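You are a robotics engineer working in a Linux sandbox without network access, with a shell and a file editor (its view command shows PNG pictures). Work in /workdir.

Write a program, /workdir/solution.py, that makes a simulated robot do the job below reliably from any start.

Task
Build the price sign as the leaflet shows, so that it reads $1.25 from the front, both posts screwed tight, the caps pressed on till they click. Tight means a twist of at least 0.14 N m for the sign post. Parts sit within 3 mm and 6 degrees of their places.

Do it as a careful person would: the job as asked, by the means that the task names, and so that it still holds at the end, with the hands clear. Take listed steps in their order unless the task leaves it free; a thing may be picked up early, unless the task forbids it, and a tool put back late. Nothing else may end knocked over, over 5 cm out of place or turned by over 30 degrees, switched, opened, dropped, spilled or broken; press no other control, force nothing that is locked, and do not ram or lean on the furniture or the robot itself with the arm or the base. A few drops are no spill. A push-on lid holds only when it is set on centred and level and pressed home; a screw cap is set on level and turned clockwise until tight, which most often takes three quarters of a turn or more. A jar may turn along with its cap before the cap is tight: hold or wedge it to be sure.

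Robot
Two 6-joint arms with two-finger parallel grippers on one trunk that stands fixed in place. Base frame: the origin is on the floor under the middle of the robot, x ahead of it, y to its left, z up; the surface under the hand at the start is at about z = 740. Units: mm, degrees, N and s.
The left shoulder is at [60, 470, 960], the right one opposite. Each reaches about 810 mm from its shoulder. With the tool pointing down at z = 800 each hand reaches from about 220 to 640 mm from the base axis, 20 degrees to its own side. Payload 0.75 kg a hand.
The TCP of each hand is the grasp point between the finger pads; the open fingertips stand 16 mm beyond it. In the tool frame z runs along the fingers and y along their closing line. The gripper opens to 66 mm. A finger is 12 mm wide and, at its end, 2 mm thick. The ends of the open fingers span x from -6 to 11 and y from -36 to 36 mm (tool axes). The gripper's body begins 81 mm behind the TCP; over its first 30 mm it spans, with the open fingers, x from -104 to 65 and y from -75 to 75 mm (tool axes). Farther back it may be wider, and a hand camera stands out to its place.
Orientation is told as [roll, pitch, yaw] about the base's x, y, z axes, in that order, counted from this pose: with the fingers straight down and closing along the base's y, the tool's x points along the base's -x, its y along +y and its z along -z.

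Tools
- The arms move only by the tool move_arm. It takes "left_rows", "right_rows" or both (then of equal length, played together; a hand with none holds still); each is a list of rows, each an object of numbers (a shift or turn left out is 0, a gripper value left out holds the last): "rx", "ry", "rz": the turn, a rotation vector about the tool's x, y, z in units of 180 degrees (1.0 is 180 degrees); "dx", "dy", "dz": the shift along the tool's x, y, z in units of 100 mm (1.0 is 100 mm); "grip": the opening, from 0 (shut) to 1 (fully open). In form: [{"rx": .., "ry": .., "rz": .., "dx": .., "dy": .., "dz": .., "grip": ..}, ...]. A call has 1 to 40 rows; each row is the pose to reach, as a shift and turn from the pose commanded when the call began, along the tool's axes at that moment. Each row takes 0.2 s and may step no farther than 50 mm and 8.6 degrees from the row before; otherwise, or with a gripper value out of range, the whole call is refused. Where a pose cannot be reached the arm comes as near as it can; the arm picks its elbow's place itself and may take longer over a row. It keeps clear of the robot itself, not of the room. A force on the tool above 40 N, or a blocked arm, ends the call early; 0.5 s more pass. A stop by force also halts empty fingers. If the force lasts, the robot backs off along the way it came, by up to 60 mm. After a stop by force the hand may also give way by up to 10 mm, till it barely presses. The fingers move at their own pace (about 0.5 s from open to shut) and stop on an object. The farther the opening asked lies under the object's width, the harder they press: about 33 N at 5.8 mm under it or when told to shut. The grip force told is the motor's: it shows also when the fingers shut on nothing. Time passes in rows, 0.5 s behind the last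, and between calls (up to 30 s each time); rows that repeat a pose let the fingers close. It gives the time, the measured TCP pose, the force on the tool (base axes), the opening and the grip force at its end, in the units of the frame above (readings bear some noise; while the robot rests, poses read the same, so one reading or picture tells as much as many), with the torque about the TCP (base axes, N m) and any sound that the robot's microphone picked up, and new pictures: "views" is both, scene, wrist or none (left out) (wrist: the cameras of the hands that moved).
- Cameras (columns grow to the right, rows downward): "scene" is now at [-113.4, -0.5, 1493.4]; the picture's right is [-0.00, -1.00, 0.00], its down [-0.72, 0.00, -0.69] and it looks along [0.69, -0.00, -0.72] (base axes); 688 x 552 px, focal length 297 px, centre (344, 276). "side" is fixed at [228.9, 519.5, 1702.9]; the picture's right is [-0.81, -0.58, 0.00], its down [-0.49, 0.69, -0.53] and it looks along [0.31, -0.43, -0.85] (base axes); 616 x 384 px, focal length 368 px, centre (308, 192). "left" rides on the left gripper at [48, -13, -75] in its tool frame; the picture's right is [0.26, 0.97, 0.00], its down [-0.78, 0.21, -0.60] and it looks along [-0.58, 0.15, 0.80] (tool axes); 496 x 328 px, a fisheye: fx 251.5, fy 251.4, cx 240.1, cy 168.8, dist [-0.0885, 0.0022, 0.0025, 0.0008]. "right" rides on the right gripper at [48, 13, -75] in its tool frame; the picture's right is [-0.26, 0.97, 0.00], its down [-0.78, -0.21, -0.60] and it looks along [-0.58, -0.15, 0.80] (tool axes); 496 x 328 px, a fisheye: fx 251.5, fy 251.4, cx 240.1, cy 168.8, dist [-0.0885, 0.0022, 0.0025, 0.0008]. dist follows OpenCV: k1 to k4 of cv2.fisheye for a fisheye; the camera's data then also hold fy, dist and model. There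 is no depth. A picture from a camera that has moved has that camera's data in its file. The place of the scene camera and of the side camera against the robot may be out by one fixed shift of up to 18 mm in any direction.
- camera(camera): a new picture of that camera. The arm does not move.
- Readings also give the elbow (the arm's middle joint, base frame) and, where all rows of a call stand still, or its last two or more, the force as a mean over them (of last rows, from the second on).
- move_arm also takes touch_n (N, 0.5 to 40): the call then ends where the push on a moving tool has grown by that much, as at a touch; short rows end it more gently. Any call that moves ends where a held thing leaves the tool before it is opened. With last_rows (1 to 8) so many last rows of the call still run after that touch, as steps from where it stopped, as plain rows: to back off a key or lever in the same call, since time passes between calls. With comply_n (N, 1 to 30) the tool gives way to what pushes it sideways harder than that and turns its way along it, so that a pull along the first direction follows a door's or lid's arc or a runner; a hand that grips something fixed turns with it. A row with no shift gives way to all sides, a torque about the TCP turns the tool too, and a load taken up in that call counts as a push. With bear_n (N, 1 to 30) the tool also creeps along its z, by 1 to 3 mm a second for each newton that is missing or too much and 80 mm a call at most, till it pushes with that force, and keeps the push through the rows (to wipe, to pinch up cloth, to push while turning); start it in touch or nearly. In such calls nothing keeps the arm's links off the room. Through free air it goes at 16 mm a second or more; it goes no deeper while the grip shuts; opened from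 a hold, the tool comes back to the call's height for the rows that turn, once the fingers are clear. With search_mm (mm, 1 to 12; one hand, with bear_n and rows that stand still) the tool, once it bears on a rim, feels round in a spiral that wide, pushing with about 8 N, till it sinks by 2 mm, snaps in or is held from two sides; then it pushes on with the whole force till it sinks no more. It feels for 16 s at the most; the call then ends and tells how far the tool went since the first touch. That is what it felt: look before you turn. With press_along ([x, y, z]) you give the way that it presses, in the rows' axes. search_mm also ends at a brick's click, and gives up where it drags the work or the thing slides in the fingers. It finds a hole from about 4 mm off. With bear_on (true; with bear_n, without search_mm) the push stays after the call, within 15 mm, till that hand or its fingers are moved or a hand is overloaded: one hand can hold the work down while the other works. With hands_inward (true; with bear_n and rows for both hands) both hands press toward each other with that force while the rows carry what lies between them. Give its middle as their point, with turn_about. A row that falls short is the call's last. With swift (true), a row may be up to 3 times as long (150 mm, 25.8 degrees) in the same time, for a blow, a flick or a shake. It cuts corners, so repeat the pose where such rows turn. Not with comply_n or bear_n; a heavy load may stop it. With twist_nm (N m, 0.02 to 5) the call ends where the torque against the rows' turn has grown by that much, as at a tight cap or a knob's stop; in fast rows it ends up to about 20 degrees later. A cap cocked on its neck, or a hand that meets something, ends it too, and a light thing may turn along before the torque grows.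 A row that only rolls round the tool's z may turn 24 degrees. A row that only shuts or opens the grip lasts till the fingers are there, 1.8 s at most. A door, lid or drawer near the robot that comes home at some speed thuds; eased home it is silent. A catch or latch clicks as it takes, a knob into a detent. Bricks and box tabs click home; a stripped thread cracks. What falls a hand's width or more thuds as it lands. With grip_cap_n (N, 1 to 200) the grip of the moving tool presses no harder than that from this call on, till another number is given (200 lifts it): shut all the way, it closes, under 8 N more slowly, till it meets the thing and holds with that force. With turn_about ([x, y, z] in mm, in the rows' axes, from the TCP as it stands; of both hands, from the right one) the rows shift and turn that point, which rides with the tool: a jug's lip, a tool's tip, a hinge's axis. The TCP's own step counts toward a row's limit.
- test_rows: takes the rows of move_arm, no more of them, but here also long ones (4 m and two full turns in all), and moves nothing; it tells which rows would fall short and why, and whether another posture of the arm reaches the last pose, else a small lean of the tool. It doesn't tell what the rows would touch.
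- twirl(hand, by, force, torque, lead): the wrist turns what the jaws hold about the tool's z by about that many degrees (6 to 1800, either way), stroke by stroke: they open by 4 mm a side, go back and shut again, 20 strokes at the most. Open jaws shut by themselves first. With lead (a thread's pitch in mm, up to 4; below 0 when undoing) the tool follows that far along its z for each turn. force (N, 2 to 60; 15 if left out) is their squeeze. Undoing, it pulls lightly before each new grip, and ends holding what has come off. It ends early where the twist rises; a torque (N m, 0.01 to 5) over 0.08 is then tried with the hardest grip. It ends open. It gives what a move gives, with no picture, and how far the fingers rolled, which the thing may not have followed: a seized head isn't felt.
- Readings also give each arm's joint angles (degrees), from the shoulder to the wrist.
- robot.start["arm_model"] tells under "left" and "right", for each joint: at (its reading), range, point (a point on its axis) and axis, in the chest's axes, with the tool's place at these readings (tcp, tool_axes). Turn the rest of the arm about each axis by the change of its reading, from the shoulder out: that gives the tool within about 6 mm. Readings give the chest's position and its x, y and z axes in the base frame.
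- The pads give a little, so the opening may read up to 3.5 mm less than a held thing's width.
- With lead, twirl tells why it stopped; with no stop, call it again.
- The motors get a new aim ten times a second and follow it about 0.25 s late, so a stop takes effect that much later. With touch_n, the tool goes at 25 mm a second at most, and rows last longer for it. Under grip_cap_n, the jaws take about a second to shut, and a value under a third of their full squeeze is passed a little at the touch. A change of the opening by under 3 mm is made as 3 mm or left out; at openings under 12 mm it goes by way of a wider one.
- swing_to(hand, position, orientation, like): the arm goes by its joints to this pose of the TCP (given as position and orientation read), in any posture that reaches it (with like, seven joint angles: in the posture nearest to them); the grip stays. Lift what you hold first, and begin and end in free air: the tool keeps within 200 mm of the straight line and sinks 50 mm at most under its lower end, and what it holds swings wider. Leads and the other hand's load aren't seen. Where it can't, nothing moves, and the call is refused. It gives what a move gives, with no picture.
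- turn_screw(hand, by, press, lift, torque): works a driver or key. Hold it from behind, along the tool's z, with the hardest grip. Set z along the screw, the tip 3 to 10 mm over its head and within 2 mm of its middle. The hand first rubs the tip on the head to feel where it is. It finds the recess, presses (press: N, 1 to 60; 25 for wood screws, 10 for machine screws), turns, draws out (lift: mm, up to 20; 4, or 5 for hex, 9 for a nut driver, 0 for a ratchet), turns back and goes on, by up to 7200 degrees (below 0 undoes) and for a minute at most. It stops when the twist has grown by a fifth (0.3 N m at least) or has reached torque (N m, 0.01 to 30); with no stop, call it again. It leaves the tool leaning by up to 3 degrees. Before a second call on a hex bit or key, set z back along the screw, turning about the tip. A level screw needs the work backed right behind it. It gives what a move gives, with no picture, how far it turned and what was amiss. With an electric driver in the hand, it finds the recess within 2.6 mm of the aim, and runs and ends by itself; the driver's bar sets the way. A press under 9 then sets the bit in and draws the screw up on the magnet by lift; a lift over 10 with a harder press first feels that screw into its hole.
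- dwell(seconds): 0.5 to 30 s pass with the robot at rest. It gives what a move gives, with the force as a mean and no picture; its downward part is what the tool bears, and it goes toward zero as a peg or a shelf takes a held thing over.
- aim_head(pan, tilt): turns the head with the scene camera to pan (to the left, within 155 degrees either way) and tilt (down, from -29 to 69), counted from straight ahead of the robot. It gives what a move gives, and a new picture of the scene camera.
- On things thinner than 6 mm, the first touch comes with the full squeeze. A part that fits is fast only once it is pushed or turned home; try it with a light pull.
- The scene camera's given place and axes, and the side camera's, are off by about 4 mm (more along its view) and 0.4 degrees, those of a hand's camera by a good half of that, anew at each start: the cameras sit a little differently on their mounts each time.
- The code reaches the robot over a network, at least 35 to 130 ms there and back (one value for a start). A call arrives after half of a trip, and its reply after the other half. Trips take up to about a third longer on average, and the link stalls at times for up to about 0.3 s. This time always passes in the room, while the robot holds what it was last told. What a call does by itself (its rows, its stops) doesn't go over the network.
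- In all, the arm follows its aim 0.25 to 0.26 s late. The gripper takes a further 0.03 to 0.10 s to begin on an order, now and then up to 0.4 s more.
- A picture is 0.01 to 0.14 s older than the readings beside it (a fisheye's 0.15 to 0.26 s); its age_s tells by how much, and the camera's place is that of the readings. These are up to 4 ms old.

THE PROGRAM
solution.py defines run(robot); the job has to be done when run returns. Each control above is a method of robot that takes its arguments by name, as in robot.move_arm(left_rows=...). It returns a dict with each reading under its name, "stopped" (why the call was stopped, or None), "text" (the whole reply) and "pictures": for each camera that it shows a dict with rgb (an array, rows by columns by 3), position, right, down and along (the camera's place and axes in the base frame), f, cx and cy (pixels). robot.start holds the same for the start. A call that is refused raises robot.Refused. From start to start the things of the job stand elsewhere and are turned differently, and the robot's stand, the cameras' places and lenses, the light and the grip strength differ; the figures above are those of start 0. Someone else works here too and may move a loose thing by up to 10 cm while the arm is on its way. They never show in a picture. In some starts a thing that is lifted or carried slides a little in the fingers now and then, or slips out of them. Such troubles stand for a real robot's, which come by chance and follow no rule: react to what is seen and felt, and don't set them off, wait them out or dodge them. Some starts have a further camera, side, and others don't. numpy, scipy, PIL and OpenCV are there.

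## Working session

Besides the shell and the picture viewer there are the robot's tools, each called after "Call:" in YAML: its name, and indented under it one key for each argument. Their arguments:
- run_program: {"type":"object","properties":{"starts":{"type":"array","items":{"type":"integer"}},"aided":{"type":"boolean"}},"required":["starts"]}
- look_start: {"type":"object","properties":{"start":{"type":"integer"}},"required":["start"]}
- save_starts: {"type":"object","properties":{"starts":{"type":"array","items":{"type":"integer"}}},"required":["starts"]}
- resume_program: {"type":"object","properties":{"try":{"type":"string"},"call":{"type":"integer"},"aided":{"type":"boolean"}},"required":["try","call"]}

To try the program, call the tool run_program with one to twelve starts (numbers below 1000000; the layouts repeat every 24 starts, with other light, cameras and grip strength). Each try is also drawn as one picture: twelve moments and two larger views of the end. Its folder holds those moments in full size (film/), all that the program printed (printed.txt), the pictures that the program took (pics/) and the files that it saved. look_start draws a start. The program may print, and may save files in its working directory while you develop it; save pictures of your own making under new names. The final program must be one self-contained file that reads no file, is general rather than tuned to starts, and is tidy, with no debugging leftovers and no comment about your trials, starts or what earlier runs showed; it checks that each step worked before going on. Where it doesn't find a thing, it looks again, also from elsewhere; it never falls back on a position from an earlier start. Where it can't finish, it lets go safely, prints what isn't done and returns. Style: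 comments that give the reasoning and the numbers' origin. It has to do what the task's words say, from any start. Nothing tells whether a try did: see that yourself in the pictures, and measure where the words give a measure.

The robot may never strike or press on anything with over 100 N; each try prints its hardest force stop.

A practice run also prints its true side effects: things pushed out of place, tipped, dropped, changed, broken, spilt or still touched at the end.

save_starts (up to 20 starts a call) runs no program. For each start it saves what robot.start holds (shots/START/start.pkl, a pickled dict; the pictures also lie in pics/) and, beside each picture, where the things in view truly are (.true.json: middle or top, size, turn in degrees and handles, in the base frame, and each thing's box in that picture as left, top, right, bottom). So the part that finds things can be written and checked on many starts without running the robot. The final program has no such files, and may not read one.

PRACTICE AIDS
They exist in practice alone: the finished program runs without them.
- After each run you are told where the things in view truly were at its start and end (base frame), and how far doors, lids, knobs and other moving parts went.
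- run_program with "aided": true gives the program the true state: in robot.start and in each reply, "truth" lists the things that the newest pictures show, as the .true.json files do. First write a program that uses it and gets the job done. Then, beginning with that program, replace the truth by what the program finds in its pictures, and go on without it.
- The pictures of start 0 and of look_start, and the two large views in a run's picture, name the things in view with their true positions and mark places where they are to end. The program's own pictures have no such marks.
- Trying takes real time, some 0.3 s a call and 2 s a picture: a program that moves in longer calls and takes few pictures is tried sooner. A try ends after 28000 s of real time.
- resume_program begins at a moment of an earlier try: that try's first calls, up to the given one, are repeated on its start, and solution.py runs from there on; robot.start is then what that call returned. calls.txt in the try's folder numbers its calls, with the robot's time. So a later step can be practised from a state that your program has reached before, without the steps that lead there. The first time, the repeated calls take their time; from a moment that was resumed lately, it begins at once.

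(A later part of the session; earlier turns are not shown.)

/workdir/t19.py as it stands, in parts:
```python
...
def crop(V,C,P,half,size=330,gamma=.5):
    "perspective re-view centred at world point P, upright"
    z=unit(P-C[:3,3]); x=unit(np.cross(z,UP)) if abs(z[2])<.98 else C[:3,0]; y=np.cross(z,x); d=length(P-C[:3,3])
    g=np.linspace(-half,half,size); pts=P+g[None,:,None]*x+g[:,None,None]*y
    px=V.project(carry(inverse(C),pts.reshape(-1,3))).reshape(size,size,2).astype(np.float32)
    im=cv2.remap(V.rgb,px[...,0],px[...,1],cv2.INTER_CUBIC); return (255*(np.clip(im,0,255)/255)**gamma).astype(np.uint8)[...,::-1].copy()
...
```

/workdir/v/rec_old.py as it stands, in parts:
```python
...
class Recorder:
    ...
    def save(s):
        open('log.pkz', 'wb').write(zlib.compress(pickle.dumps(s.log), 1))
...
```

Call:
run_program:
  starts: [296,297,298,299,300,301,302,303,304,305,306,307]

```text
start 296: the program ran to its end; ended at 1436 s after 955 calls; force stops 1, the hardest at 40 N; side effects: none; picture: runs/045_start296/film.png
truly, at the start (base frame, mm): sign base middle [476.0, 70.0, 755.0], turned 166.0 degrees; tile rail middle [377.0, -228.0, 750.0], turned -104.0 degrees; five tile middle [588.0, -162.0, 780.0], turned -90.0 degrees; dollar tile middle [588.0, -266.0, 780.0], turned -90.0 degrees; point tile middle [588.0, -318.0, 780.0], turned -90.0 degrees; two tile middle [653.0, -188.0, 812.0], turned -90.0 degrees; one tile middle [653.0, -292.0, 812.0], turned -90.0 degrees; grooved rail middle [456.0, -73.0, 751.0], turned 0.0 degrees; red header card middle [660.0, 320.0, 786.0], turned -90.0 degrees; white foot card middle [616.0, 320.0, 767.0], turned -90.0 degrees; sign post middle [567.0, 294.0, 813.0],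 turned 112.0 degrees; sign post middle [503.0, 254.0, 813.0], turned 79.0 degrees; post cap middle [374.0, 243.0, 751.0], turned 81.0 degrees; post cap middle [450.0, 463.0, 751.0], turned 124.0 degrees; three tile middle [588.0, -214.0, 780.0], turned -90.0 degrees; seven tile middle [653.0, -240.0, 812.0], turned -90.0 degrees
truly, at the end (base frame, mm): sign base middle [350.0, 129.0, 755.0], turned -24.0 degrees; tile rail middle [353.0, 135.0, 806.0], turned -24.0 degrees; five tile middle [420.0, 105.0, 838.0], turned -24.0 degrees; dollar tile middle [285.0, 165.0, 838.0], turned -24.0 degrees; point tile middle [352.0, 135.0, 838.0], turned -23.0 degrees; two tile middle [382.0, 122.0, 838.0], turned -24.0 degrees; one tile middle [323.0, 148.0, 838.0], turned -23.0 degrees; grooved rail middle [353.0, 135.0, 880.0], turned 156.0 degrees; red header card middle [353.0, 134.0, 921.0], turned -24.0 degrees; white foot card middle [337.0, 99.0, 767.0], turned -24.0 degrees; sign post middle [250.0, 181.0, 829.0], turned -158.0 degrees; sign post middle [456.0, 91.0, 829.0], turned -127.0 degrees; post cap middle [456.0, 91.0, 903.0], turned 89.0 degrees; post cap middle [250.0, 181.0, 903.0], turned 70.0 degrees; divider middle [513.0, -515.0, 773.0], turned 0.0 degrees; divider middle [513.0, -555.0, 773.0], turned 0.0 degrees
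bringing the base within reach: the base is not where it was
The sign is built and reads $1.25

start 297: the program ran to its end; ended at 1336 s after 849 calls; force stops 0; side effects: none; picture: runs/045_start297/film.png
truly, at the start (base frame, mm): sign base middle [355.0, 28.0, 755.0], turned -82.0 degrees; tile rail middle [507.0, 61.0, 750.0], turned 101.0 degrees; five tile middle [588.0, -162.0, 780.0], turned -90.0 degrees; dollar tile middle [588.0, -266.0, 780.0], turned -90.0 degrees; point tile middle [588.0, -318.0, 780.0], turned -90.0 degrees; two tile middle [653.0, -188.0, 812.0], turned -90.0 degrees; one tile middle [653.0, -292.0, 812.0], turned -90.0 degrees; grooved rail middle [417.0, -326.0, 751.0], turned 7.0 degrees; red header card middle [660.0, 320.0, 786.0], turned -90.0 degrees; white foot card middle [616.0, 320.0, 767.0], turned -90.0 degrees; sign post middle [586.0, 112.0, 813.0], turned 80.0 degrees; sign post middle [487.0, 324.0, 813.0], turned 91.0 degrees; post cap middle [561.0, 298.0, 751.0], turned 54.0 degrees; post cap middle [437.0, 474.0, 751.0], turned -50.0 degrees; divider middle [513.0, -635.0, 773.0], turned 0.0 degrees; divider middle [513.0, -595.0, 773.0], turned 0.0 degrees
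truly, at the end (base frame, mm): sign base middle [350.0, 121.0, 755.0], turned -24.0 degrees; tile rail middle [352.0, 128.0, 806.0], turned -24.0 degrees; five tile middle [419.0, 98.0, 838.0], turned -24.0 degrees; dollar tile middle [284.0, 157.0, 838.0], turned -24.0 degrees; point tile middle [352.0, 127.0, 838.0], turned -24.0 degrees; two tile middle [382.0, 114.0, 838.0], turned -24.0 degrees; one tile middle [321.0, 141.0, 838.0], turned -23.0 degrees; grooved rail middle [353.0, 128.0, 880.0], turned -24.0 degrees; red header card middle [353.0, 127.0, 921.0], turned -24.0 degrees; white foot card middle [337.0, 91.0, 767.0], turned -24.0 degrees; sign post middle [455.0, 83.0, 829.0], turned -62.0 degrees; sign post middle [250.0, 173.0, 829.0], turned 171.0 degrees; post cap middle [455.0, 83.0, 903.0], turned 61.0 degrees; post cap middle [250.0, 173.0, 903.0], turned -104.0 degrees; divider middle [513.0, -515.0, 773.0], turned 0.0 degrees; divider middle [513.0, -555.0, 773.0], turned 0.0 degrees
The sign is built and reads $1.25

start 298: the program ran to its end; ended at 1302 s after 853 calls; force stops 0; side effects: none; picture: runs/045_start298/film.png
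truly, at the start (base frame, mm): sign base middle [427.0, 147.0, 755.0], turned 3.0 degrees; tile rail middle [381.0, -97.0, 750.0], turned 134.0 degrees; five tile middle [588.0, -112.0, 780.0], turned -90.0 degrees; dollar tile middle [588.0, -216.0, 780.0], turned -90.0 degrees; point tile middle [588.0, -268.0, 780.0], turned -90.0 degrees; two tile middle [653.0, -138.0, 812.0], turned -90.0 degrees; one tile middle [653.0, -242.0, 812.0], turned -90.0 degrees; grooved rail middle [512.0, -204.0, 751.0], turned -92.0 degrees; red header card middle [660.0, 370.0, 786.0], turned -90.0 degrees; white foot card middle [616.0, 370.0, 767.0], turned -90.0 degrees; sign post middle [427.0, 318.0, 813.0], turned 126.0 degrees; sign post middle [350.0, 290.0, 813.0], turned 97.0 degrees; post cap middle [471.0, 385.0, 751.0], turned 94.0 degrees; post cap middle [443.0, 469.0, 751.0], turned 173.0 degrees; divider middle [513.0, -585.0, 773.0], turned 0.0 degrees; divider middle [513.0, -545.0, 773.0], turned 0.0 degrees
truly, at the end (base frame, mm): sign base middle [355.0, 121.0, 755.0], turned -12.0 degrees; tile rail middle [356.0, 128.0, 806.0], turned 168.0 degrees; five tile middle [429.0, 112.0, 838.0], turned -12.0 degrees; dollar tile middle [284.0, 143.0, 838.0], turned -12.0 degrees; point tile middle [356.0, 128.0, 838.0], turned -12.0 degrees; two tile middle [388.0, 121.0, 838.0], turned -12.0 degrees; one tile middle [324.0, 135.0, 838.0], turned -12.0 degrees; grooved rail middle [357.0, 129.0, 880.0], turned 168.0 degrees; red header card middle [356.0, 128.0, 921.0], turned -12.0 degrees; white foot card middle [349.0, 90.0, 767.0], turned -12.0 degrees; sign post middle [247.0, 152.0, 829.0], turned -124.0 degrees; sign post middle [466.0, 105.0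, 829.0], turned -147.0 degrees; post cap middle [466.0, 105.0, 903.0], turned 53.0 degrees; post cap middle [247.0, 152.0, 903.0], turned 100.0 degrees; divider middle [513.0, -465.0, 773.0], turned 0.0 degrees; divider middle [513.0, -505.0, 773.0], turned 0.0 degrees
The sign is built and reads $1.25

start 299: the program ran to its end; ended at 1220 s after 820 calls; force stops 0; side effects: none; picture: runs/045_start299/film.png
truly, at the start (base frame, mm): sign base middle [467.0, 108.0, 755.0], turned 177.0 degrees; tile rail middle [603.0, -18.0, 750.0], turned 11.0 degrees; five tile middle [588.0, -112.0, 780.0], turned -90.0 degrees; dollar tile middle [588.0, -216.0, 780.0], turned -90.0 degrees; point tile middle [588.0, -268.0, 780.0], turned -90.0 degrees; two tile middle [653.0, -138.0, 812.0], turned -90.0 degrees; one tile middle [653.0, -242.0, 812.0], turned -90.0 degrees; grooved rail middle [410.0, -189.0, 751.0], turned 91.0 degrees; red header card middle [660.0, 370.0, 786.0], turned -90.0 degrees; white foot card middle [616.0, 370.0, 767.0], turned -90.0 degrees; sign post middle [545.0, 226.0, 813.0], turned 118.0 degrees; sign post middle [413.0, 275.0, 813.0], turned 104.0 degrees; post cap middle [462.0, 454.0, 751.0], turned 118.0 degrees; post cap middle [496.0, 535.0, 751.0], turned -140.0 degrees; divider middle [513.0, -585.0, 773.0], turned 0.0 degrees; divider middle [513.0, -545.0, 773.0], turned 0.0 degrees
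truly, at the end (base frame, mm): sign base middle [348.0, 122.0, 755.0], turned -16.0 degrees; tile rail middle [349.0, 128.0, 806.0], turned 164.0 degrees; five tile middle [420.0, 107.0, 838.0], turned -16.0 degrees; dollar tile middle [278.0, 149.0, 838.0], turned -16.0 degrees; point tile middle [350.0, 128.0, 838.0], turned -16.0 degrees; two tile middle [380.0, 119.0, 838.0], turned -16.0 degrees; one tile middle [318.0, 137.0, 838.0], turned -16.0 degrees; grooved rail middle [350.0, 128.0, 880.0], turned -16.0 degrees; red header card middle [350.0, 127.0, 921.0], turned -16.0 degrees; white foot card middle [339.0, 90.0, 767.0], turned -16.0 degrees; sign post middle [242.0, 160.0, 829.0], turned -124.0 degrees; sign post middle [457.0, 97.0, 829.0], turned -110.0 degrees; post cap middle [457.0, 97.0, 903.0], turned 71.0 degrees; post cap middle [242.0, 160.0, 903.0], turned 168.0 degrees; divider middle [513.0, -465.0, 773.0], turned 0.0 degrees; divider middle [513.0, -505.0, 773.0], turned 0.0 degrees
The sign is built and reads $1.25

start 300: the program ran to its end; ended at 1309 s after 854 calls; force stops 0; side effects: none; picture: runs/045_start300/film.png
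truly, at the start (base frame, mm): sign base middle [457.0, 70.0, 755.0], turned 177.0 degrees; tile rail middle [419.0, -272.0, 750.0], turned -64.0 degrees; five tile middle [588.0, -162.0, 780.0], turned -90.0 degrees; dollar tile middle [588.0, -266.0, 780.0], turned -90.0 degrees; point tile middle [588.0, -318.0, 780.0], turned -90.0 degrees; two tile middle [653.0, -188.0, 812.0], turned -90.0 degrees; one tile middle [653.0, -292.0, 812.0], turned -90.0 degrees; grooved rail middle [534.0, -259.0, 751.0], turned -86.0 degrees; red header card middle [660.0, 320.0, 786.0], turned -90.0 degrees; white foot card middle [616.0, 320.0, 767.0], turned -90.0 degrees; sign post middle [394.0, 259.0, 813.0], turned 57.0 degrees; sign post middle [559.0, 235.0, 813.0], turned 89.0 degrees; post cap middle [379.0, 376.0, 751.0], turned 83.0 degrees; post cap middle [463.0, 457.0, 751.0], turned 114.0 degrees; divider middle [513.0, -635.0, 773.0], turned 0.0 degrees; divider middle [513.0, -595.0, 773.0], turned 0.0 degrees
truly, at the end (base frame, mm): sign base middle [354.0, 115.0, 755.0], turned -26.0 degrees; tile rail middle [357.0, 121.0, 806.0], turned 154.0 degrees; five tile middle [424.0, 89.0, 838.0], turned -26.0 degrees; dollar tile middle [290.0, 154.0, 838.0], turned -26.0 degrees; point tile middle [357.0, 121.0, 838.0], turned -26.0 degrees; two tile middle [386.0, 107.0, 838.0], turned -26.0 degrees; one tile middle [327.0, 136.0, 838.0], turned -26.0 degrees; grooved rail middle [357.0, 121.0, 880.0], turned 154.0 degrees; red header card middle [357.0, 120.0, 921.0], turned -26.0 degrees; white foot card middle [340.0, 86.0, 767.0], turned -26.0 degrees; sign post middle [458.0, 73.0, 829.0], turned -168.0 degrees; sign post middle [256.0, 170.0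, 829.0], turned -149.0 degrees; post cap middle [458.0, 73.0, 903.0], turned 88.0 degrees; post cap middle [256.0, 170.0, 903.0], turned 59.0 degrees; divider middle [513.0, -515.0, 773.0], turned 0.0 degrees; divider middle [513.0, -555.0, 773.0], turned 0.0 degrees
The sign is built and reads $1.25

start 301: the program ran to its end; ended at 1166 s after 791 calls; force stops 0; side effects: none; picture: runs/045_start301/film.png
truly, at the start (base frame, mm): sign base middle [410.0, 70.0, 755.0], turned 80.0 degrees; tile rail middle [385.0, -264.0, 750.0], turned 73.0 degrees; five tile middle [588.0, -162.0, 780.0], turned -90.0 degrees; dollar tile middle [588.0, -266.0, 780.0], turned -90.0 degrees; point tile middle [588.0, -318.0, 780.0], turned -90.0 degrees; two tile middle [653.0, -188.0, 812.0], turned -90.0 degrees; one tile middle [653.0, -292.0, 812.0], turned -90.0 degrees; grooved rail middle [472.0, -224.0, 751.0], turned -94.0 degrees; red header card middle [660.0, 320.0, 786.0], turned -90.0 degrees; white foot card middle [616.0, 320.0, 767.0], turned -90.0 degrees; sign post middle [396.0, 251.0, 813.0], turned 71.0 degrees; sign post middle [552.0, 290.0, 813.0], turned 85.0 degrees; post cap middle [360.0, 302.0, 751.0], turned 114.0 degrees; post cap middle [583.0, 342.0, 751.0], turned 124.0 degrees; divider middle [513.0, -635.0, 773.0], turned 0.0 degrees; divider middle [513.0, -595.0, 773.0], turned 0.0 degrees
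truly, at the end (base frame, mm): sign base middle [352.0, 125.0, 755.0], turned -19.0 degrees; tile rail middle [354.0, 132.0, 806.0], turned -19.0 degrees; five tile middle [424.0, 108.0, 838.0], turned -19.0 degrees; dollar tile middle [283.0, 156.0, 838.0], turned -18.0 degrees; point tile middle [353.0, 132.0, 838.0], turned -18.0 degrees; two tile middle [384.0, 121.0, 838.0], turned -19.0 degrees; one tile middle [322.0, 143.0, 838.0], turned -19.0 degrees; grooved rail middle [354.0, 132.0, 880.0], turned 161.0 degrees; red header card middle [354.0, 131.0, 921.0], turned -19.0 degrees; white foot card middle [341.0, 94.0, 767.0], turned -19.0 degrees; sign post middle [460.0, 96.0, 829.0], turned -149.0 degrees; sign post middle [248.0, 168.0, 829.0], turned -152.0 degrees; post cap middle [460.0, 96.0, 903.0], turned 97.0 degrees; post cap middle [248.0, 168.0, 903.0], turned 44.0 degrees; divider middle [513.0, -515.0, 773.0], turned 0.0 degrees; divider middle [513.0, -555.0, 773.0], turned 0.0 degrees
The sign is built and reads $1.25

start 302: the program ran to its end; ended at 1084 s after 746 calls; force stops 0; side effects: none; picture: runs/045_start302/film.png
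truly, at the start (base frame, mm): sign base middle [511.0, 88.0, 755.0], turned -9.0 degrees; tile rail middle [284.0, -102.0, 750.0], turned 95.0 degrees; five tile middle [588.0, -112.0, 780.0], turned -90.0 degrees; dollar tile middle [588.0, -216.0, 780.0], turned -90.0 degrees; point tile middle [588.0, -268.0, 780.0], turned -90.0 degrees; two tile middle [653.0, -138.0, 812.0], turned -90.0 degrees; one tile middle [653.0, -242.0, 812.0], turned -90.0 degrees; grooved rail middle [410.0, -192.0, 751.0], turned 66.0 degrees; red header card middle [660.0, 370.0, 786.0], turned -90.0 degrees; white foot card middle [616.0, 370.0, 767.0], turned -90.0 degrees; sign post middle [394.0, 253.0, 813.0], turned 88.0 degrees; sign post middle [463.0, 279.0, 813.0], turned 101.0 degrees; post cap middle [402.0, 379.0, 751.0], turned 94.0 degrees; post cap middle [388.0, 463.0, 751.0], turned -23.0 degrees; divider middle [513.0, -585.0, 773.0], turned 0.0 degrees; divider middle [513.0, -545.0, 773.0], turned 0.0 degrees
truly, at the end (base frame, mm): sign base middle [363.0, 125.0, 755.0], turned -22.0 degrees; tile rail middle [365.0, 132.0, 806.0], turned 158.0 degrees; five tile middle [434.0, 104.0, 838.0], turned -22.0 degrees; dollar tile middle [296.0, 159.0, 838.0], turned -22.0 degrees; point tile middle [365.0, 131.0, 838.0], turned -22.0 degrees; two tile middle [395.0, 119.0, 838.0], turned -22.0 degrees; one tile middle [335.0, 144.0, 838.0], turned -22.0 degrees; grooved rail middle [365.0, 132.0, 880.0], turned -22.0 degrees; red header card middle [365.0, 131.0, 921.0], turned -22.0 degrees; white foot card middle [350.0, 95.0, 767.0], turned -22.0 degrees; sign post middle [469.0, 90.0, 829.0], turned -155.0 degrees; sign post middle [262.0, 174.0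, 829.0], turned -125.0 degrees; post cap middle [469.0, 90.0, 903.0], turned -78.0 degrees; post cap middle [262.0, 174.0, 903.0], turned -75.0 degrees; divider middle [513.0, -465.0, 773.0], turned 0.0 degrees; divider middle [513.0, -505.0, 773.0], turned 0.0 degrees
The sign is built and reads $1.25

start 303: the program ran to its end; ended at 1298 s after 822 calls; force stops 0; side effects: none; picture: runs/045_start303/film.png
truly, at the start (base frame, mm): sign base middle [480.0, 81.0, 755.0], turned 142.0 degrees; tile rail middle [360.0, -224.0, 750.0], turned -29.0 degrees; five tile middle [588.0, -162.0, 780.0], turned -90.0 degrees; dollar tile middle [588.0, -266.0, 780.0], turned -90.0 degrees; point tile middle [588.0, -318.0, 780.0], turned -90.0 degrees; two tile middle [653.0, -188.0, 812.0], turned -90.0 degrees; one tile middle [653.0, -292.0, 812.0], turned -90.0 degrees; grooved rail middle [537.0, -186.0, 751.0], turned -94.0 degrees; red header card middle [660.0, 320.0, 786.0], turned -90.0 degrees; white foot card middle [616.0, 320.0, 767.0], turned -90.0 degrees; sign post middle [425.0, 255.0, 813.0], turned 88.0 degrees; sign post middle [494.0, 252.0, 813.0], turned 91.0 degrees; post cap middle [516.0, 420.0, 751.0], turned -140.0 degrees; post cap middle [361.0, 520.0, 751.0], turned 138.0 degrees; divider middle [513.0, -635.0, 773.0], turned 0.0 degrees; divider middle [513.0, -595.0, 773.0], turned 0.0 degrees
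truly, at the end (base frame, mm): sign base middle [352.0, 119.0, 755.0], turned -24.0 degrees; tile rail middle [354.0, 125.0, 806.0], turned 156.0 degrees; five tile middle [422.0, 95.0, 838.0], turned -24.0 degrees; dollar tile middle [287.0, 155.0, 838.0], turned -24.0 degrees; point tile middle [354.0, 125.0, 838.0], turned -23.0 degrees; two tile middle [384.0, 111.0, 838.0], turned -24.0 degrees; one tile middle [325.0, 138.0, 838.0], turned -24.0 degrees; grooved rail middle [355.0, 125.0, 880.0], turned -24.0 degrees; red header card middle [355.0, 124.0, 921.0], turned -24.0 degrees; white foot card middle [338.0, 90.0, 767.0], turned -24.0 degrees; sign post middle [457.0, 80.0, 829.0], turned -159.0 degrees; sign post middle [253.0, 172.0, 829.0], turned -139.0 degrees; post cap middle [457.0, 80.0, 903.0], turned 45.0 degrees; post cap middle [253.0, 172.0, 903.0], turned 84.0 degrees; divider middle [513.0, -515.0, 773.0], turned 0.0 degrees; divider middle [513.0, -555.0, 773.0], turned 0.0 degrees
The sign is built and reads $1.25

start 304: the program ran to its end; ended at 1449 s after 969 calls; force stops 0; side effects: none; picture: runs/045_start304/film.png
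truly, at the start (base frame, mm): sign base middle [398.0, 155.0, 755.0], turned 176.0 degrees; tile rail middle [448.0, -61.0, 750.0], turned 73.0 degrees; five tile middle [588.0, -162.0, 780.0], turned -90.0 degrees; dollar tile middle [588.0, -266.0, 780.0], turned -90.0 degrees; point tile middle [588.0, -318.0, 780.0], turned -90.0 degrees; two tile middle [653.0, -188.0, 812.0], turned -90.0 degrees; one tile middle [653.0, -292.0, 812.0], turned -90.0 degrees; grooved rail middle [516.0, -337.0, 751.0], turned 110.0 degrees; red header card middle [660.0, 320.0, 786.0], turned -90.0 degrees; white foot card middle [616.0, 320.0, 767.0], turned -90.0 degrees; sign post middle [422.0, 246.0, 813.0], turned 125.0 degrees; sign post middle [480.0, 342.0, 813.0], turned 86.0 degrees; post cap middle [580.0, 426.0, 751.0], turned -134.0 degrees; post cap middle [504.0, 472.0, 751.0], turned 71.0 degrees; three tile middle [588.0, -214.0, 780.0], turned -90.0 degrees; seven tile middle [653.0, -240.0, 812.0], turned -90.0 degrees
truly, at the end (base frame, mm): sign base middle [334.0, 119.0, 755.0], turned -21.0 degrees; tile rail middle [336.0, 126.0, 806.0], turned 159.0 degrees; five tile middle [405.0, 99.0, 838.0], turned -21.0 degrees; dollar tile middle [267.0, 152.0, 838.0], turned -21.0 degrees; point tile middle [336.0, 126.0, 838.0], turned -21.0 degrees; two tile middle [366.0, 114.0, 838.0], turned -21.0 degrees; one tile middle [305.0, 138.0, 838.0], turned -21.0 degrees; grooved rail middle [336.0, 125.0, 880.0], turned -21.0 degrees; red header card middle [336.0, 124.0, 921.0], turned -21.0 degrees; white foot card middle [321.0, 89.0, 767.0], turned -21.0 degrees; sign post middle [441.0, 85.0, 829.0], turned -89.0 degrees; sign post middle [232.0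, 166.0, 829.0], turned -146.0 degrees; post cap middle [232.0, 166.0, 903.0], turned -156.0 degrees; post cap middle [441.0, 85.0, 903.0], turned 18.0 degrees; divider middle [513.0, -515.0, 773.0], turned 0.0 degrees; divider middle [513.0, -555.0, 773.0], turned 0.0 degrees
The sign is built and reads $1.25

start 305: the program ran to its end; ended at 1198 s after 779 calls; force stops 0; side effects: none; picture: runs/045_start305/film.png
truly, at the start (base frame, mm): sign base middle [465.0, 44.0, 755.0], turned -77.0 degrees; tile rail middle [526.0, -290.0, 750.0], turned -79.0 degrees; five tile middle [588.0, -162.0, 780.0], turned -90.0 degrees; dollar tile middle [588.0, -266.0, 780.0], turned -90.0 degrees; point tile middle [588.0, -318.0, 780.0], turned -90.0 degrees; two tile middle [653.0, -188.0, 812.0], turned -90.0 degrees; one tile middle [653.0, -292.0, 812.0], turned -90.0 degrees; grooved rail middle [383.0, -227.0, 751.0], turned -57.0 degrees; red header card middle [660.0, 320.0, 786.0], turned -90.0 degrees; white foot card middle [616.0, 320.0, 767.0], turned -90.0 degrees; sign post middle [544.0, 294.0, 813.0], turned 121.0 degrees; sign post middle [538.0, 225.0, 813.0], turned 111.0 degrees; post cap middle [416.0, 313.0, 751.0], turned -178.0 degrees; post cap middle [504.0, 379.0, 751.0], turned -143.0 degrees; three tile middle [588.0, -214.0, 780.0], turned -90.0 degrees
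truly, at the end (base frame, mm): sign base middle [332.0, 105.0, 755.0], turned -45.0 degrees; tile rail middle [336.0, 109.0, 806.0], turned 135.0 degrees; five tile middle [389.0, 57.0, 838.0], turned -45.0 degrees; dollar tile middle [284.0, 161.0, 838.0], turned -45.0 degrees; point tile middle [336.0, 109.0, 838.0], turned -45.0 degrees; two tile middle [359.0, 86.0, 838.0], turned -45.0 degrees; one tile middle [313.0, 132.0, 838.0], turned -45.0 degrees; grooved rail middle [336.0, 110.0, 880.0], turned 135.0 degrees; red header card middle [336.0, 108.0, 921.0], turned -45.0 degrees; white foot card middle [309.0, 81.0, 767.0], turned -45.0 degrees; sign post middle [257.0, 189.0, 829.0], turned -122.0 degrees; sign post middle [416.0, 31.0, 829.0], turned 128.0 degrees; post cap middle [416.0, 31.0, 903.0], turned 4.0 degrees; post cap middle [257.0, 189.0, 903.0], turned 171.0 degrees; divider middle [513.0, -515.0, 773.0], turned 0.0 degrees; divider middle [513.0, -555.0, 773.0], turned 0.0 degrees
The sign is built and reads $1.25

start 306: the program ran to its end; ended at 1488 s after 952 calls; force stops 0; side effects: none; picture: runs/045_start306/film.png
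truly, at the start (base frame, mm): sign base middle [592.0, 65.0, 755.0], turned 113.0 degrees; tile rail middle [485.0, -279.0, 750.0], turned -76.0 degrees; five tile middle [588.0, -162.0, 780.0], turned -90.0 degrees; dollar tile middle [588.0, -266.0, 780.0], turned -90.0 degrees; point tile middle [588.0, -318.0, 780.0], turned -90.0 degrees; two tile middle [653.0, -188.0, 812.0], turned -90.0 degrees; one tile middle [653.0, -292.0, 812.0], turned -90.0 degrees; grooved rail middle [346.0, -134.0, 751.0], turned -106.0 degrees; red header card middle [660.0, 320.0, 786.0], turned -90.0 degrees; white foot card middle [616.0, 320.0, 767.0], turned -90.0 degrees; sign post middle [404.0, 183.0, 813.0], turned 123.0 degrees; sign post middle [417.0, 272.0, 813.0], turned 119.0 degrees; post cap middle [451.0, 353.0, 751.0], turned 106.0 degrees; post cap middle [394.0, 483.0, 751.0], turned -130.0 degrees; divider middle [513.0, -635.0, 773.0], turned 0.0 degrees; divider middle [513.0, -595.0, 773.0], turned 0.0 degrees
truly, at the end (base frame, mm): sign base middle [342.0, 90.0, 755.0], turned -18.0 degrees; tile rail middle [343.0, 97.0, 806.0], turned 162.0 degrees; five tile middle [413.0, 73.0, 838.0], turned -18.0 degrees; dollar tile middle [273.0, 120.0, 838.0], turned -18.0 degrees; point tile middle [343.0, 97.0, 838.0], turned -18.0 degrees; two tile middle [374.0, 87.0, 838.0], turned -18.0 degrees; one tile middle [312.0, 107.0, 838.0], turned -18.0 degrees; grooved rail middle [344.0, 97.0, 880.0], turned 162.0 degrees; red header card middle [344.0, 97.0, 921.0], turned -19.0 degrees; white foot card middle [332.0, 59.0, 767.0], turned -18.0 degrees; sign post middle [450.0, 62.0, 829.0], turned -64.0 degrees; sign post middle [238.0, 133.0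, 829.0], turned -114.0 degrees; post cap middle [450.0, 62.0, 903.0], turned -32.0 degrees; post cap middle [238.0, 133.0, 903.0], turned -177.0 degrees; divider middle [513.0, -515.0, 773.0], turned 0.0 degrees; divider middle [513.0, -555.0, 773.0], turned 0.0 degrees
the tile rail: the tile rail has slipped out
The sign is built and reads $1.25

start 307: the program ran to its end; ended at 1654 s after 1132 calls; force stops 1, the hardest at 40 N; side effects: none; picture: runs/045_start307/film.png
truly, at the start (base frame, mm): sign base middle [423.0, 99.0, 755.0], turned 164.0 degrees; tile rail middle [585.0, -61.0, 750.0], turned -8.0 degrees; five tile middle [588.0, -162.0, 780.0], turned -90.0 degrees; dollar tile middle [588.0, -266.0, 780.0], turned -90.0 degrees; point tile middle [588.0, -318.0, 780.0], turned -90.0 degrees; two tile middle [653.0, -188.0, 812.0], turned -90.0 degrees; one tile middle [653.0, -292.0, 812.0], turned -90.0 degrees; grooved rail middle [408.0, -171.0, 751.0], turned -91.0 degrees; red header card middle [660.0, 320.0, 786.0], turned -90.0 degrees; white foot card middle [616.0, 320.0, 767.0], turned -90.0 degrees; sign post middle [389.0, 253.0, 813.0], turned 80.0 degrees; sign post middle [380.0, 313.0, 813.0], turned 114.0 degrees; post cap middle [575.0, 319.0, 751.0], turned 66.0 degrees; post cap middle [600.0, 494.0, 751.0], turned 10.0 degrees; divider middle [513.0, -635.0, 773.0], turned 0.0 degrees; divider middle [513.0, -595.0, 773.0], turned 0.0 degrees
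truly, at the end (base frame, mm): sign base middle [353.0, 135.0, 755.0], turned -31.0 degrees; tile rail middle [357.0, 140.0, 806.0], turned 149.0 degrees; five tile middle [420.0, 102.0, 838.0], turned -31.0 degrees; dollar tile middle [293.0, 178.0, 838.0], turned -31.0 degrees; point tile middle [357.0, 140.0, 838.0], turned -31.0 degrees; two tile middle [385.0, 123.0, 838.0], turned -31.0 degrees; one tile middle [329.0, 157.0, 838.0], turned -31.0 degrees; grooved rail middle [357.0, 141.0, 880.0], turned 149.0 degrees; red header card middle [357.0, 141.0, 921.0], turned -31.0 degrees; white foot card middle [292.0, 62.0, 742.0], turned -17.0 degrees; sign post middle [453.0, 83.0, 829.0], turned 92.0 degrees; sign post middle [261.0, 199.0, 829.0], turned -106.0 degrees; post cap middle [453.0, 83.0, 903.0], turned 35.0 degrees; post cap middle [261.0, 199.0, 903.0], turned -21.0 degrees; divider middle [513.0, -515.0, 773.0], turned 0.0 degrees; divider middle [513.0, -555.0, 773.0], turned 0.0 degrees
bringing the base within reach: the base is not where it was
the foot card: the left arm was stopped: stopped in row 32 (left hand): the held thing left the tool; the commanded pose is now the measured one
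the foot card: the foot card is not found
the foot card: the foot card is not found
the foot card: the foot card is not found
the foot card: the foot card is not found
the foot card: the foot card is not found
Not done: the foot card, a last look at the header
```

```bash
cd /workdir; cmp solution.py bak/final044.py && echo same; ls runs/045_start307 runs/045_start307/film; cat runs/045_start307/printed.txt | tail -20; ls src; wc -l src/*
```

```text
same
runs/045_start307:
calls.txt
film
film.png
pics
printed.txt
solution.py

runs/045_start307/film:
00_0s.png
01_57s.png
02_109s.png
03_154s.png
04_237s.png
05_395s.png
06_608s.png
07_796s.png
08_982s.png
09_1147s.png
10_1401s.png
11_1654s.png
bringing the base within reach: the base is not where it was
the foot card: the left arm was stopped: stopped in row 32 (left hand): the held thing left the tool; the commanded pose is now the measured one
the foot card: the foot card is not found
the foot card: the foot card is not found
the foot card: the foot card is not found
the foot card: the foot card is not found
the foot card: the foot card is not found
Not done: the foot card, a last look at the header
a_geom.py
b_shapes.py
c_view.py
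d_hand.py
e_parts.py
explib.py
f_belief.py
g_arm.py
h_room.py
i_finding.py
j_handling.py
k_site.py
l_fitting.py
m_build.py
n_job.py
rec.py
   172 src/a_geom.py
   195 src/b_shapes.py
   193 src/c_view.py
    59 src/d_hand.py
   103 src/e_parts.py
    77 src/explib.py
   150 src/f_belief.py
   236 src/g_arm.py
   237 src/h_room.py
   420 src/i_finding.py
   393 src/j_handling.py
   225 src/k_site.py
   209 src/l_fitting.py
   280 src/m_build.py
   102 src/n_job.py
   144 src/rec.py
  3195 total
```

View /workdir/runs/045_start307/film.png

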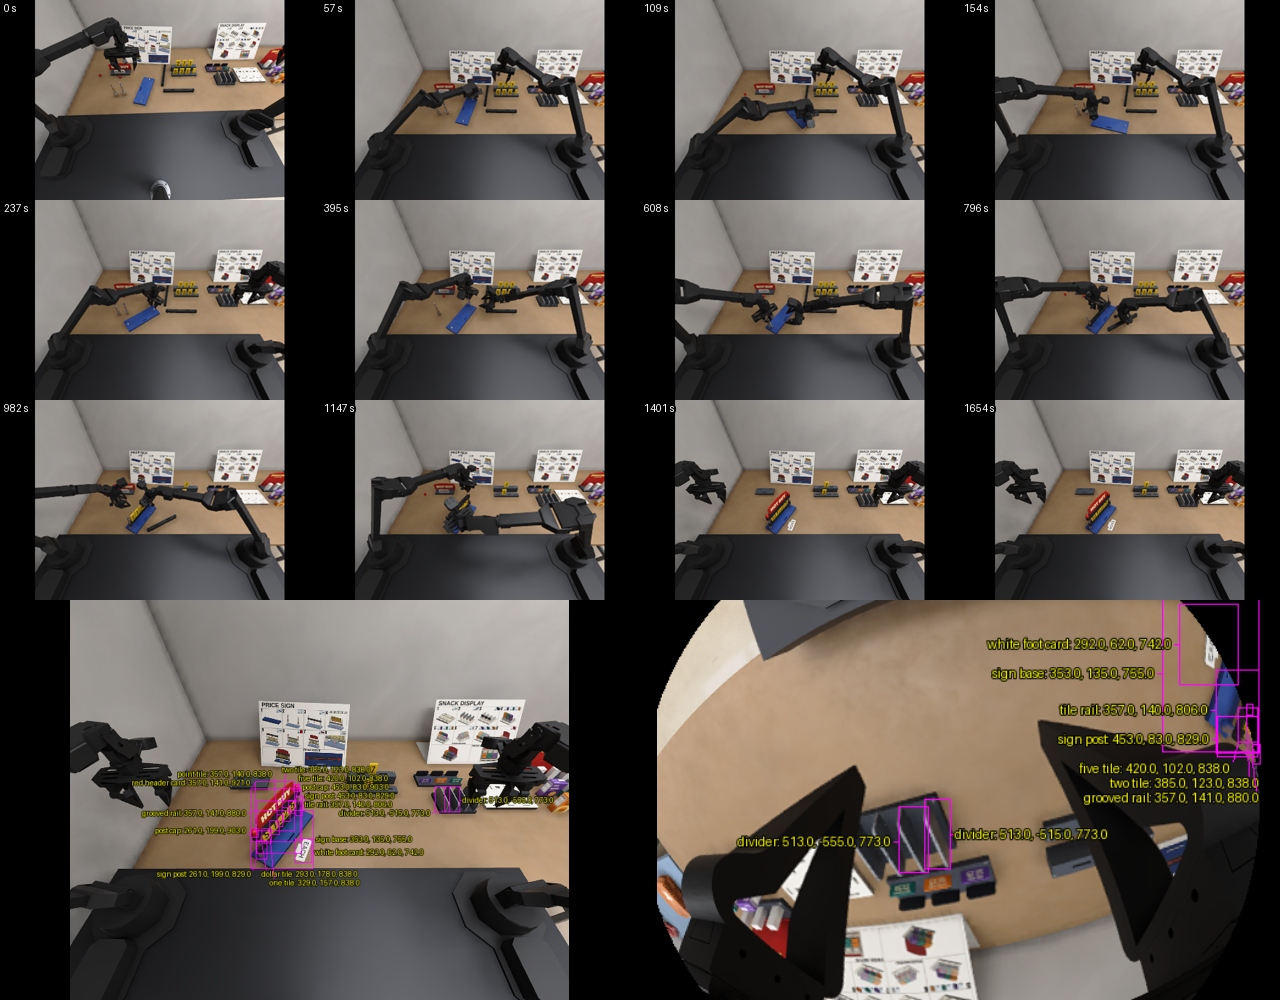

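```bash
cd /workdir; for r in runs/045_start307 runs/044_start284; do echo == $r; cat $r/printed.txt | head -5; n=$(grep -n "held thing left" $r/calls.txt | tail -1 | cut -d: -f1); echo line $n; sed -n "$((n-14)),$((n+2))p" $r/calls.txt | cut -c1-260; done; grep -n "foot" src/m_build.py src/n_job.py | head -30
```

```text
== runs/045_start307
bringing the base within reach: the base is not where it was
the foot card: the left arm was stopped: stopped in row 32 (left hand): the held thing left the tool; the commanded pose is now the measured one
the foot card: the foot card is not found
the foot card: the foot card is not found
the foot card: the foot card is not found
line
== runs/044_start284
the tile rail: the tile rail is not where it was
the tile rail: the right arm was stopped: stopped in row 12 (right hand): the held thing left the tool; the commanded pose is now the measured one
the foot card: the left arm was stopped: stopped in row 19 (left hand): the held thing left the tool; the commanded pose is now the measured one
the foot card: the foot card is not found
the foot card: the foot card is not found
line
src/m_build.py:5:POST_SEAT, POST_LOOSE = 16.2, 5.1  # the foot's height when screwed down, and how much higher it stands before
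src/m_build.py:27:        arm, grip, place = self.fetch(part, errand, footprint(self.base))
src/m_build.py:92:        """The pads slip on the post's middle at about the twist that is asked; on its foot they bear twice that."""
src/m_build.py:95:            arm, grip = self.foot_grip(post, tried)
src/m_build.py:103:            self.clasp(arm, grip, "post's foot")
src/m_build.py:117:    def foot_grip(self, post, tried):
src/m_build.py:128:            raise Stuck("no hand reaches the post's foot")
src/m_build.py:140:        self.turn_up(rail, footprint(self.base))
src/m_build.py:143:                self.relocate(rail, footprint(self.base), errand)
src/m_build.py:160:        self.turn_up(rail, footprint(self.base))
src/m_build.py:260:    def slot_foot_card(self):
src/m_build.py:263:        card, lean, depth = self.all("foot card")[0], pose(R=rot_x(18.5)), 3.5
src/n_job.py:31:        yield "the foot card", self.slot_foot_card
src/n_job.py:60:                    self.relocate(arm.held, footprint(self.base))
src/n_job.py:86:                    self.relocate(arm.held, footprint(self.base))sed: invalid option -- '1'
Usage: sed [OPTION]... {script-only-if-no-other-script} [input-file]...

  -n, --quiet, --silent
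                 suppress automatic printing of pattern space
      --debug
                 annotate program execution
  -e script, --expression=script
                 add the script to the commands to be executed
  -f script-file, --file=script-file
                 add the contents of script-file to the commands to be executed
  --follow-symlinks
                 follow symlinks when processing in place
  -i[SUFFIX], --in-place[=SUFFIX]
                 edit files in place (makes backup if SUFFIX supplied)
  -l N, --line-length=N
                 specify the desired line-wrap length for the 'l' command
  --posix
                 disable all GNU extensions.
  -E, -r, --regexp-extended
                 use extended regular expressions in the script
                 (for portability use POSIX -E).
  -s, --separate
                 consider files as separate rather than as a single,
                 continuous long stream.
      --sandbox
                 operate in sandbox mode (disable e/r/w commands).
  -u, --unbuffered
                 load minimal amounts of data from the input files and flush
                 the output buffers more often
  -z, --null-data
                 separate lines by NUL characters
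      --help     display this help and exit
      --version  output version information and exit

If no -e, --expression, -f, or --file option is given, then the first
non-option argument is taken as the sed script to interpret.  All
remaining arguments are names of input files; if no input files are
specified, then the standard input is read.

GNU sed home page: <https://www.gnu.org/software/sed/>.
General help using GNU software: <https://www.gnu.org/gethelp/>.
sed: invalid option -- '1'
Usage: sed [OPTION]... {script-only-if-no-other-script} [input-file]...

  -n, --quiet, --silent
                 suppress automatic printing of pattern space
      --debug
                 annotate program execution
  -e script, --expression=script
                 add the script to the commands to be executed
  -f script-file, --file=script-file
                 add the contents of script-file to the commands to be executed
  --follow-symlinks
                 follow symlinks when processing in place
  -i[SUFFIX], --in-place[=SUFFIX]
                 edit files in place (makes backup if SUFFIX supplied)
  -l N, --line-length=N
                 specify the desired line-wrap length for the 'l' command
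  --posix
                 disable all GNU extensions.
  -E, -r, --regexp-extended
                 use extended regular expressions in the script
                 (for portability use POSIX -E).
  -s, --separate
                 consider files as separate rather than as a single,
                 continuous long stream.
      --sandbox
                 operate in sandbox mode (disable e/r/w commands).
  -u, --unbuffered
                 load minimal amounts of data from the input files and flush
                 the output buffers more often
  -z, --null-data
                 separate lines by NUL characters
      --help     display this help and exit
      --version  output version information and exit

If no -e, --expression, -f, or --file option is given, then the first
non-option argument is taken as the sed script to interpret.  All
remaining arguments are names of input files; if no input files are
specified, then the standard input is read.

GNU sed home page: <https://www.gnu.org/software/sed/>.
General help using GNU software: <https://www.gnu.org/gethelp/>.
```

```bash
cd /workdir; python - <<'E'
import numpy as np
from PIL import Image
ims=[Image.open(f'runs/045_start{s}/film.png').crop((70,600,570,1000)).crop((130,120,330,300)).resize((400,360),Image.LANCZOS) for s in range(296,308)]
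import glob
ims=[]
for s in range(296,308):
    f=sorted(glob.glob(f'runs/045_start{s}/film/*.png'))[-1]
    im=Image.open(f).convert('RGB'); w,h=im.size
    ims.append(im.crop((int(w*.28),int(h*.38),int(w*.60),int(h*.72))).resize((400,340),Image.LANCZOS))
M=Image.new('RGB',(1600,1020))
for i,im in enumerate(ims): M.paste(im,(i%4*400,i//4*340))
M.save('ends045.png')
E
```

```text
(no output)
```

View /workdir/ends045.png

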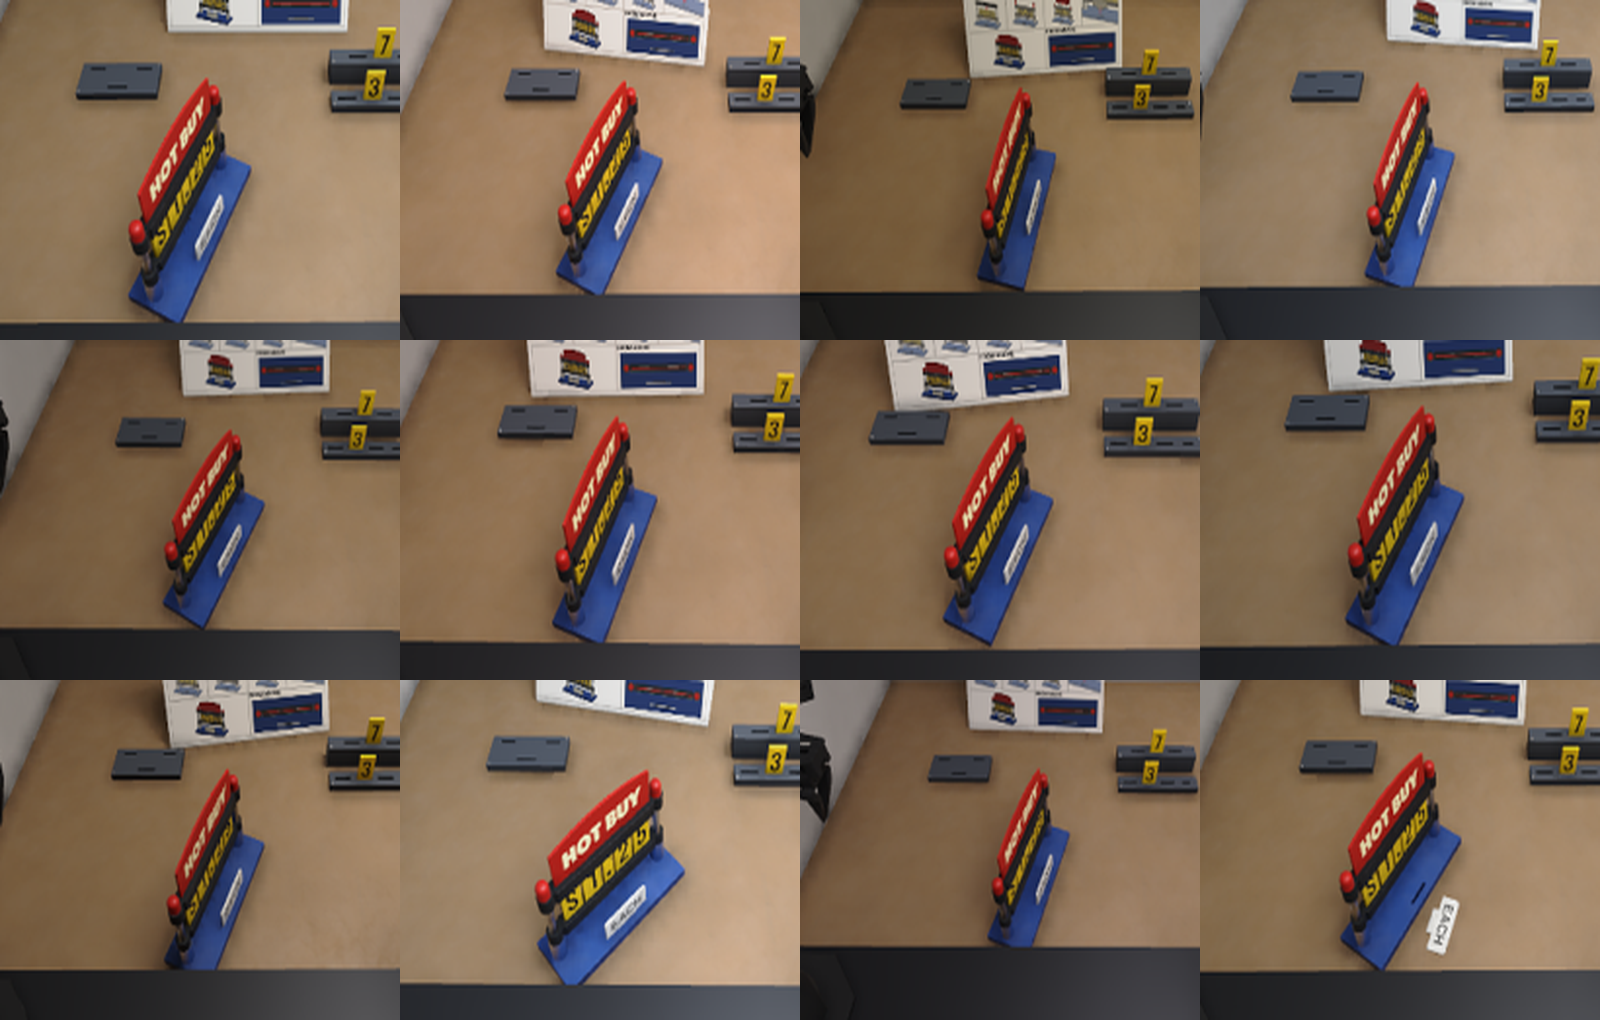

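```bash
cd /workdir; head -5 runs/045_start307/calls.txt | cut -c1-300; echo ...; tail -110 runs/045_start307/calls.txt | cut -c1-170 | head -75; echo; grep -n -i "stop" runs/045_start307/calls.txt | cut -c1-200 | tail -5; sed -n 255,280p src/m_build.py; ls runs/045_start307/pics | tail -70 | tr '\n' ' '
```

```text
1 1.7 s swing_to
2 1.7 s camera
3 3.6 s swing_to
4 3.6 s camera
5 4.9 s aim_head
...
1023 1500.5 s camera
1024 1503.8 s move_arm
1025 1504.9 s dwell
1026 1504.9 s camera
1027 1507.7 s move_arm
1028 1508.7 s dwell
1029 1508.8 s camera
1030 1511.7 s move_arm
1031 1512.8 s dwell
1032 1512.8 s camera
1033 1515.2 s move_arm
1034 1516.2 s dwell
1035 1516.2 s camera
1036 1519.4 s move_arm
1037 1520.4 s dwell
1038 1520.5 s camera
1039 1521.9 s dwell
1040 1522.0 s camera
1041 1522.1 s camera
1042 1524.5 s move_arm
1043 1528.5 s move_arm
1044 1528.6 s camera
1045 1531.7 s move_arm
1046 1532.8 s dwell
1047 1532.8 s camera
1048 1536.3 s move_arm
1049 1540.0 s move_arm
1050 1541.0 s dwell
1051 1541.1 s camera
1052 1543.8 s move_arm
1053 1544.8 s dwell
1054 1544.9 s camera
1055 1547.3 s move_arm
1056 1548.3 s dwell
1057 1548.4 s camera
1058 1551.3 s move_arm
1059 1552.4 s dwell
1060 1552.7 s camera
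1061 1555.8 s move_arm
1062 1556.8 s dwell
1063 1556.9 s camera
1064 1559.5 s move_arm
1065 1560.6 s dwell
1066 1560.6 s camera
1067 1563.5 s move_arm
1068 1564.5 s dwell
1069 1564.6 s camera
1070 1567.9 s move_arm
1071 1568.9 s dwell
1072 1569.0 s camera
1073 1571.6 s move_arm
1074 1572.7 s dwell
1075 1572.7 s camera
1076 1575.8 s move_arm
1077 1576.8 s dwell
1078 1576.9 s camera
1079 1579.2 s move_arm
1080 1580.3 s dwell
1081 1580.3 s camera
1082 1583.6 s move_arm
1083 1584.6 s dwell
1084 1584.7 s camera
1085 1586.0 s dwell
1086 1586.1 s camera
1087 1586.2 s camera
1088 1588.4 s move_arm
1089 1592.3 s move_arm
1090 1592.3 s camera
1091 1595.4 s move_arm
1092 1596.4 s dwell
1093 1596.5 s camera
1094 1600.1 s move_arm
1095 1603.7 s move_arm
1096 1604.8 s dwell
1097 1604.8 s camera

            _, arm, grip = takings[0]
            self.close_in(arm, card, grip)
            # The rail may be tilted in its holes too. Led past the play of slots and fingers, the card levers it level.
            self.steady(arm, card, seat, grip.place, (-5 * np.sign(lean), 0))

    def slot_foot_card(self):
        """Upright over this slot the gripper's bar would meet the header. So the card goes in leaning forward,
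        as far as the slot's mouth lets it; then the front finger tips it up, and it drops."""
        card, lean, depth = self.all("foot card")[0], pose(R=rot_x(18.5)), 3.5
        seat = Seat(self.base, (0, FOOT_SLOT_Y, BASE_TOP - CARD_SLOT_DEPTH), CARD_SLOT_DEPTH)
        if self.placed(card, seat):
            return
        arm, _ = self.fetch_for(card, seat, Errand([seat.pose(seat.entry - depth) @ lean], 25))
        self.bring(arm, seat, lean=lean)
        self.enter(arm, seat, seat.entry, depth, lean)
        # Opened to 13 mm and leaning by 26 degrees, the front tip pushes 1 mm past upright and the rear finger is clear.
        tips = carry(inverse(card.place), (PAD_MIDDLE, 0, FINGERTIP))[2]
        tipped = self.tool_for(arm, seat.pose(seat.entry - 2.5) @ pose((0, 4.8, tips), rot_x(26)) @ pose(-tips * UP))
        arm.held = None
        self.rest_in(card, seat)
        self.slide(arm, tipped, 20, 13, free=False)
        self.back_off(arm, 40)
        self.grip(arm, FULL_OPENING)
        self.settle(card, seat)


882_left.json 882_left.png 883_right.json 883_right.png 894_left.json 894_left.png 895_right.json 895_right.png 898_left.json 898_left.png 901_left.json 901_left.png 909_left.json 909_left.png 914_left.json 914_left.png 915_right.json 915_right.png 921_left.json 921_left.png 922_right.json 922_right.png 926_left.json 926_left.png 927_right.json 927_right.png 930_left.json 930_left.png 931_right.json 931_right.png 939_left.json 939_left.png 940_right.json 940_right.png 943_left.json 943_left.png 946_left.json 946_left.png 949_left.json 949_left.png 954_left.json 954_left.png 960_left.json 960_left.png 961_right.json 961_right.png 963_scene.json 963_scene.png 966_left.json 966_left.png 970_right.json 970_right.png 973_right.json 973_right.png 976_left.json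 976_left.png 979_left.json 979_left.png 982_left.json 982_left.png 985_right.json 985_right.png 988_right.json 988_right.png 991_left.json 991_left.png 994_right.json 994_right.png 997_left.json 997_left.png 
```

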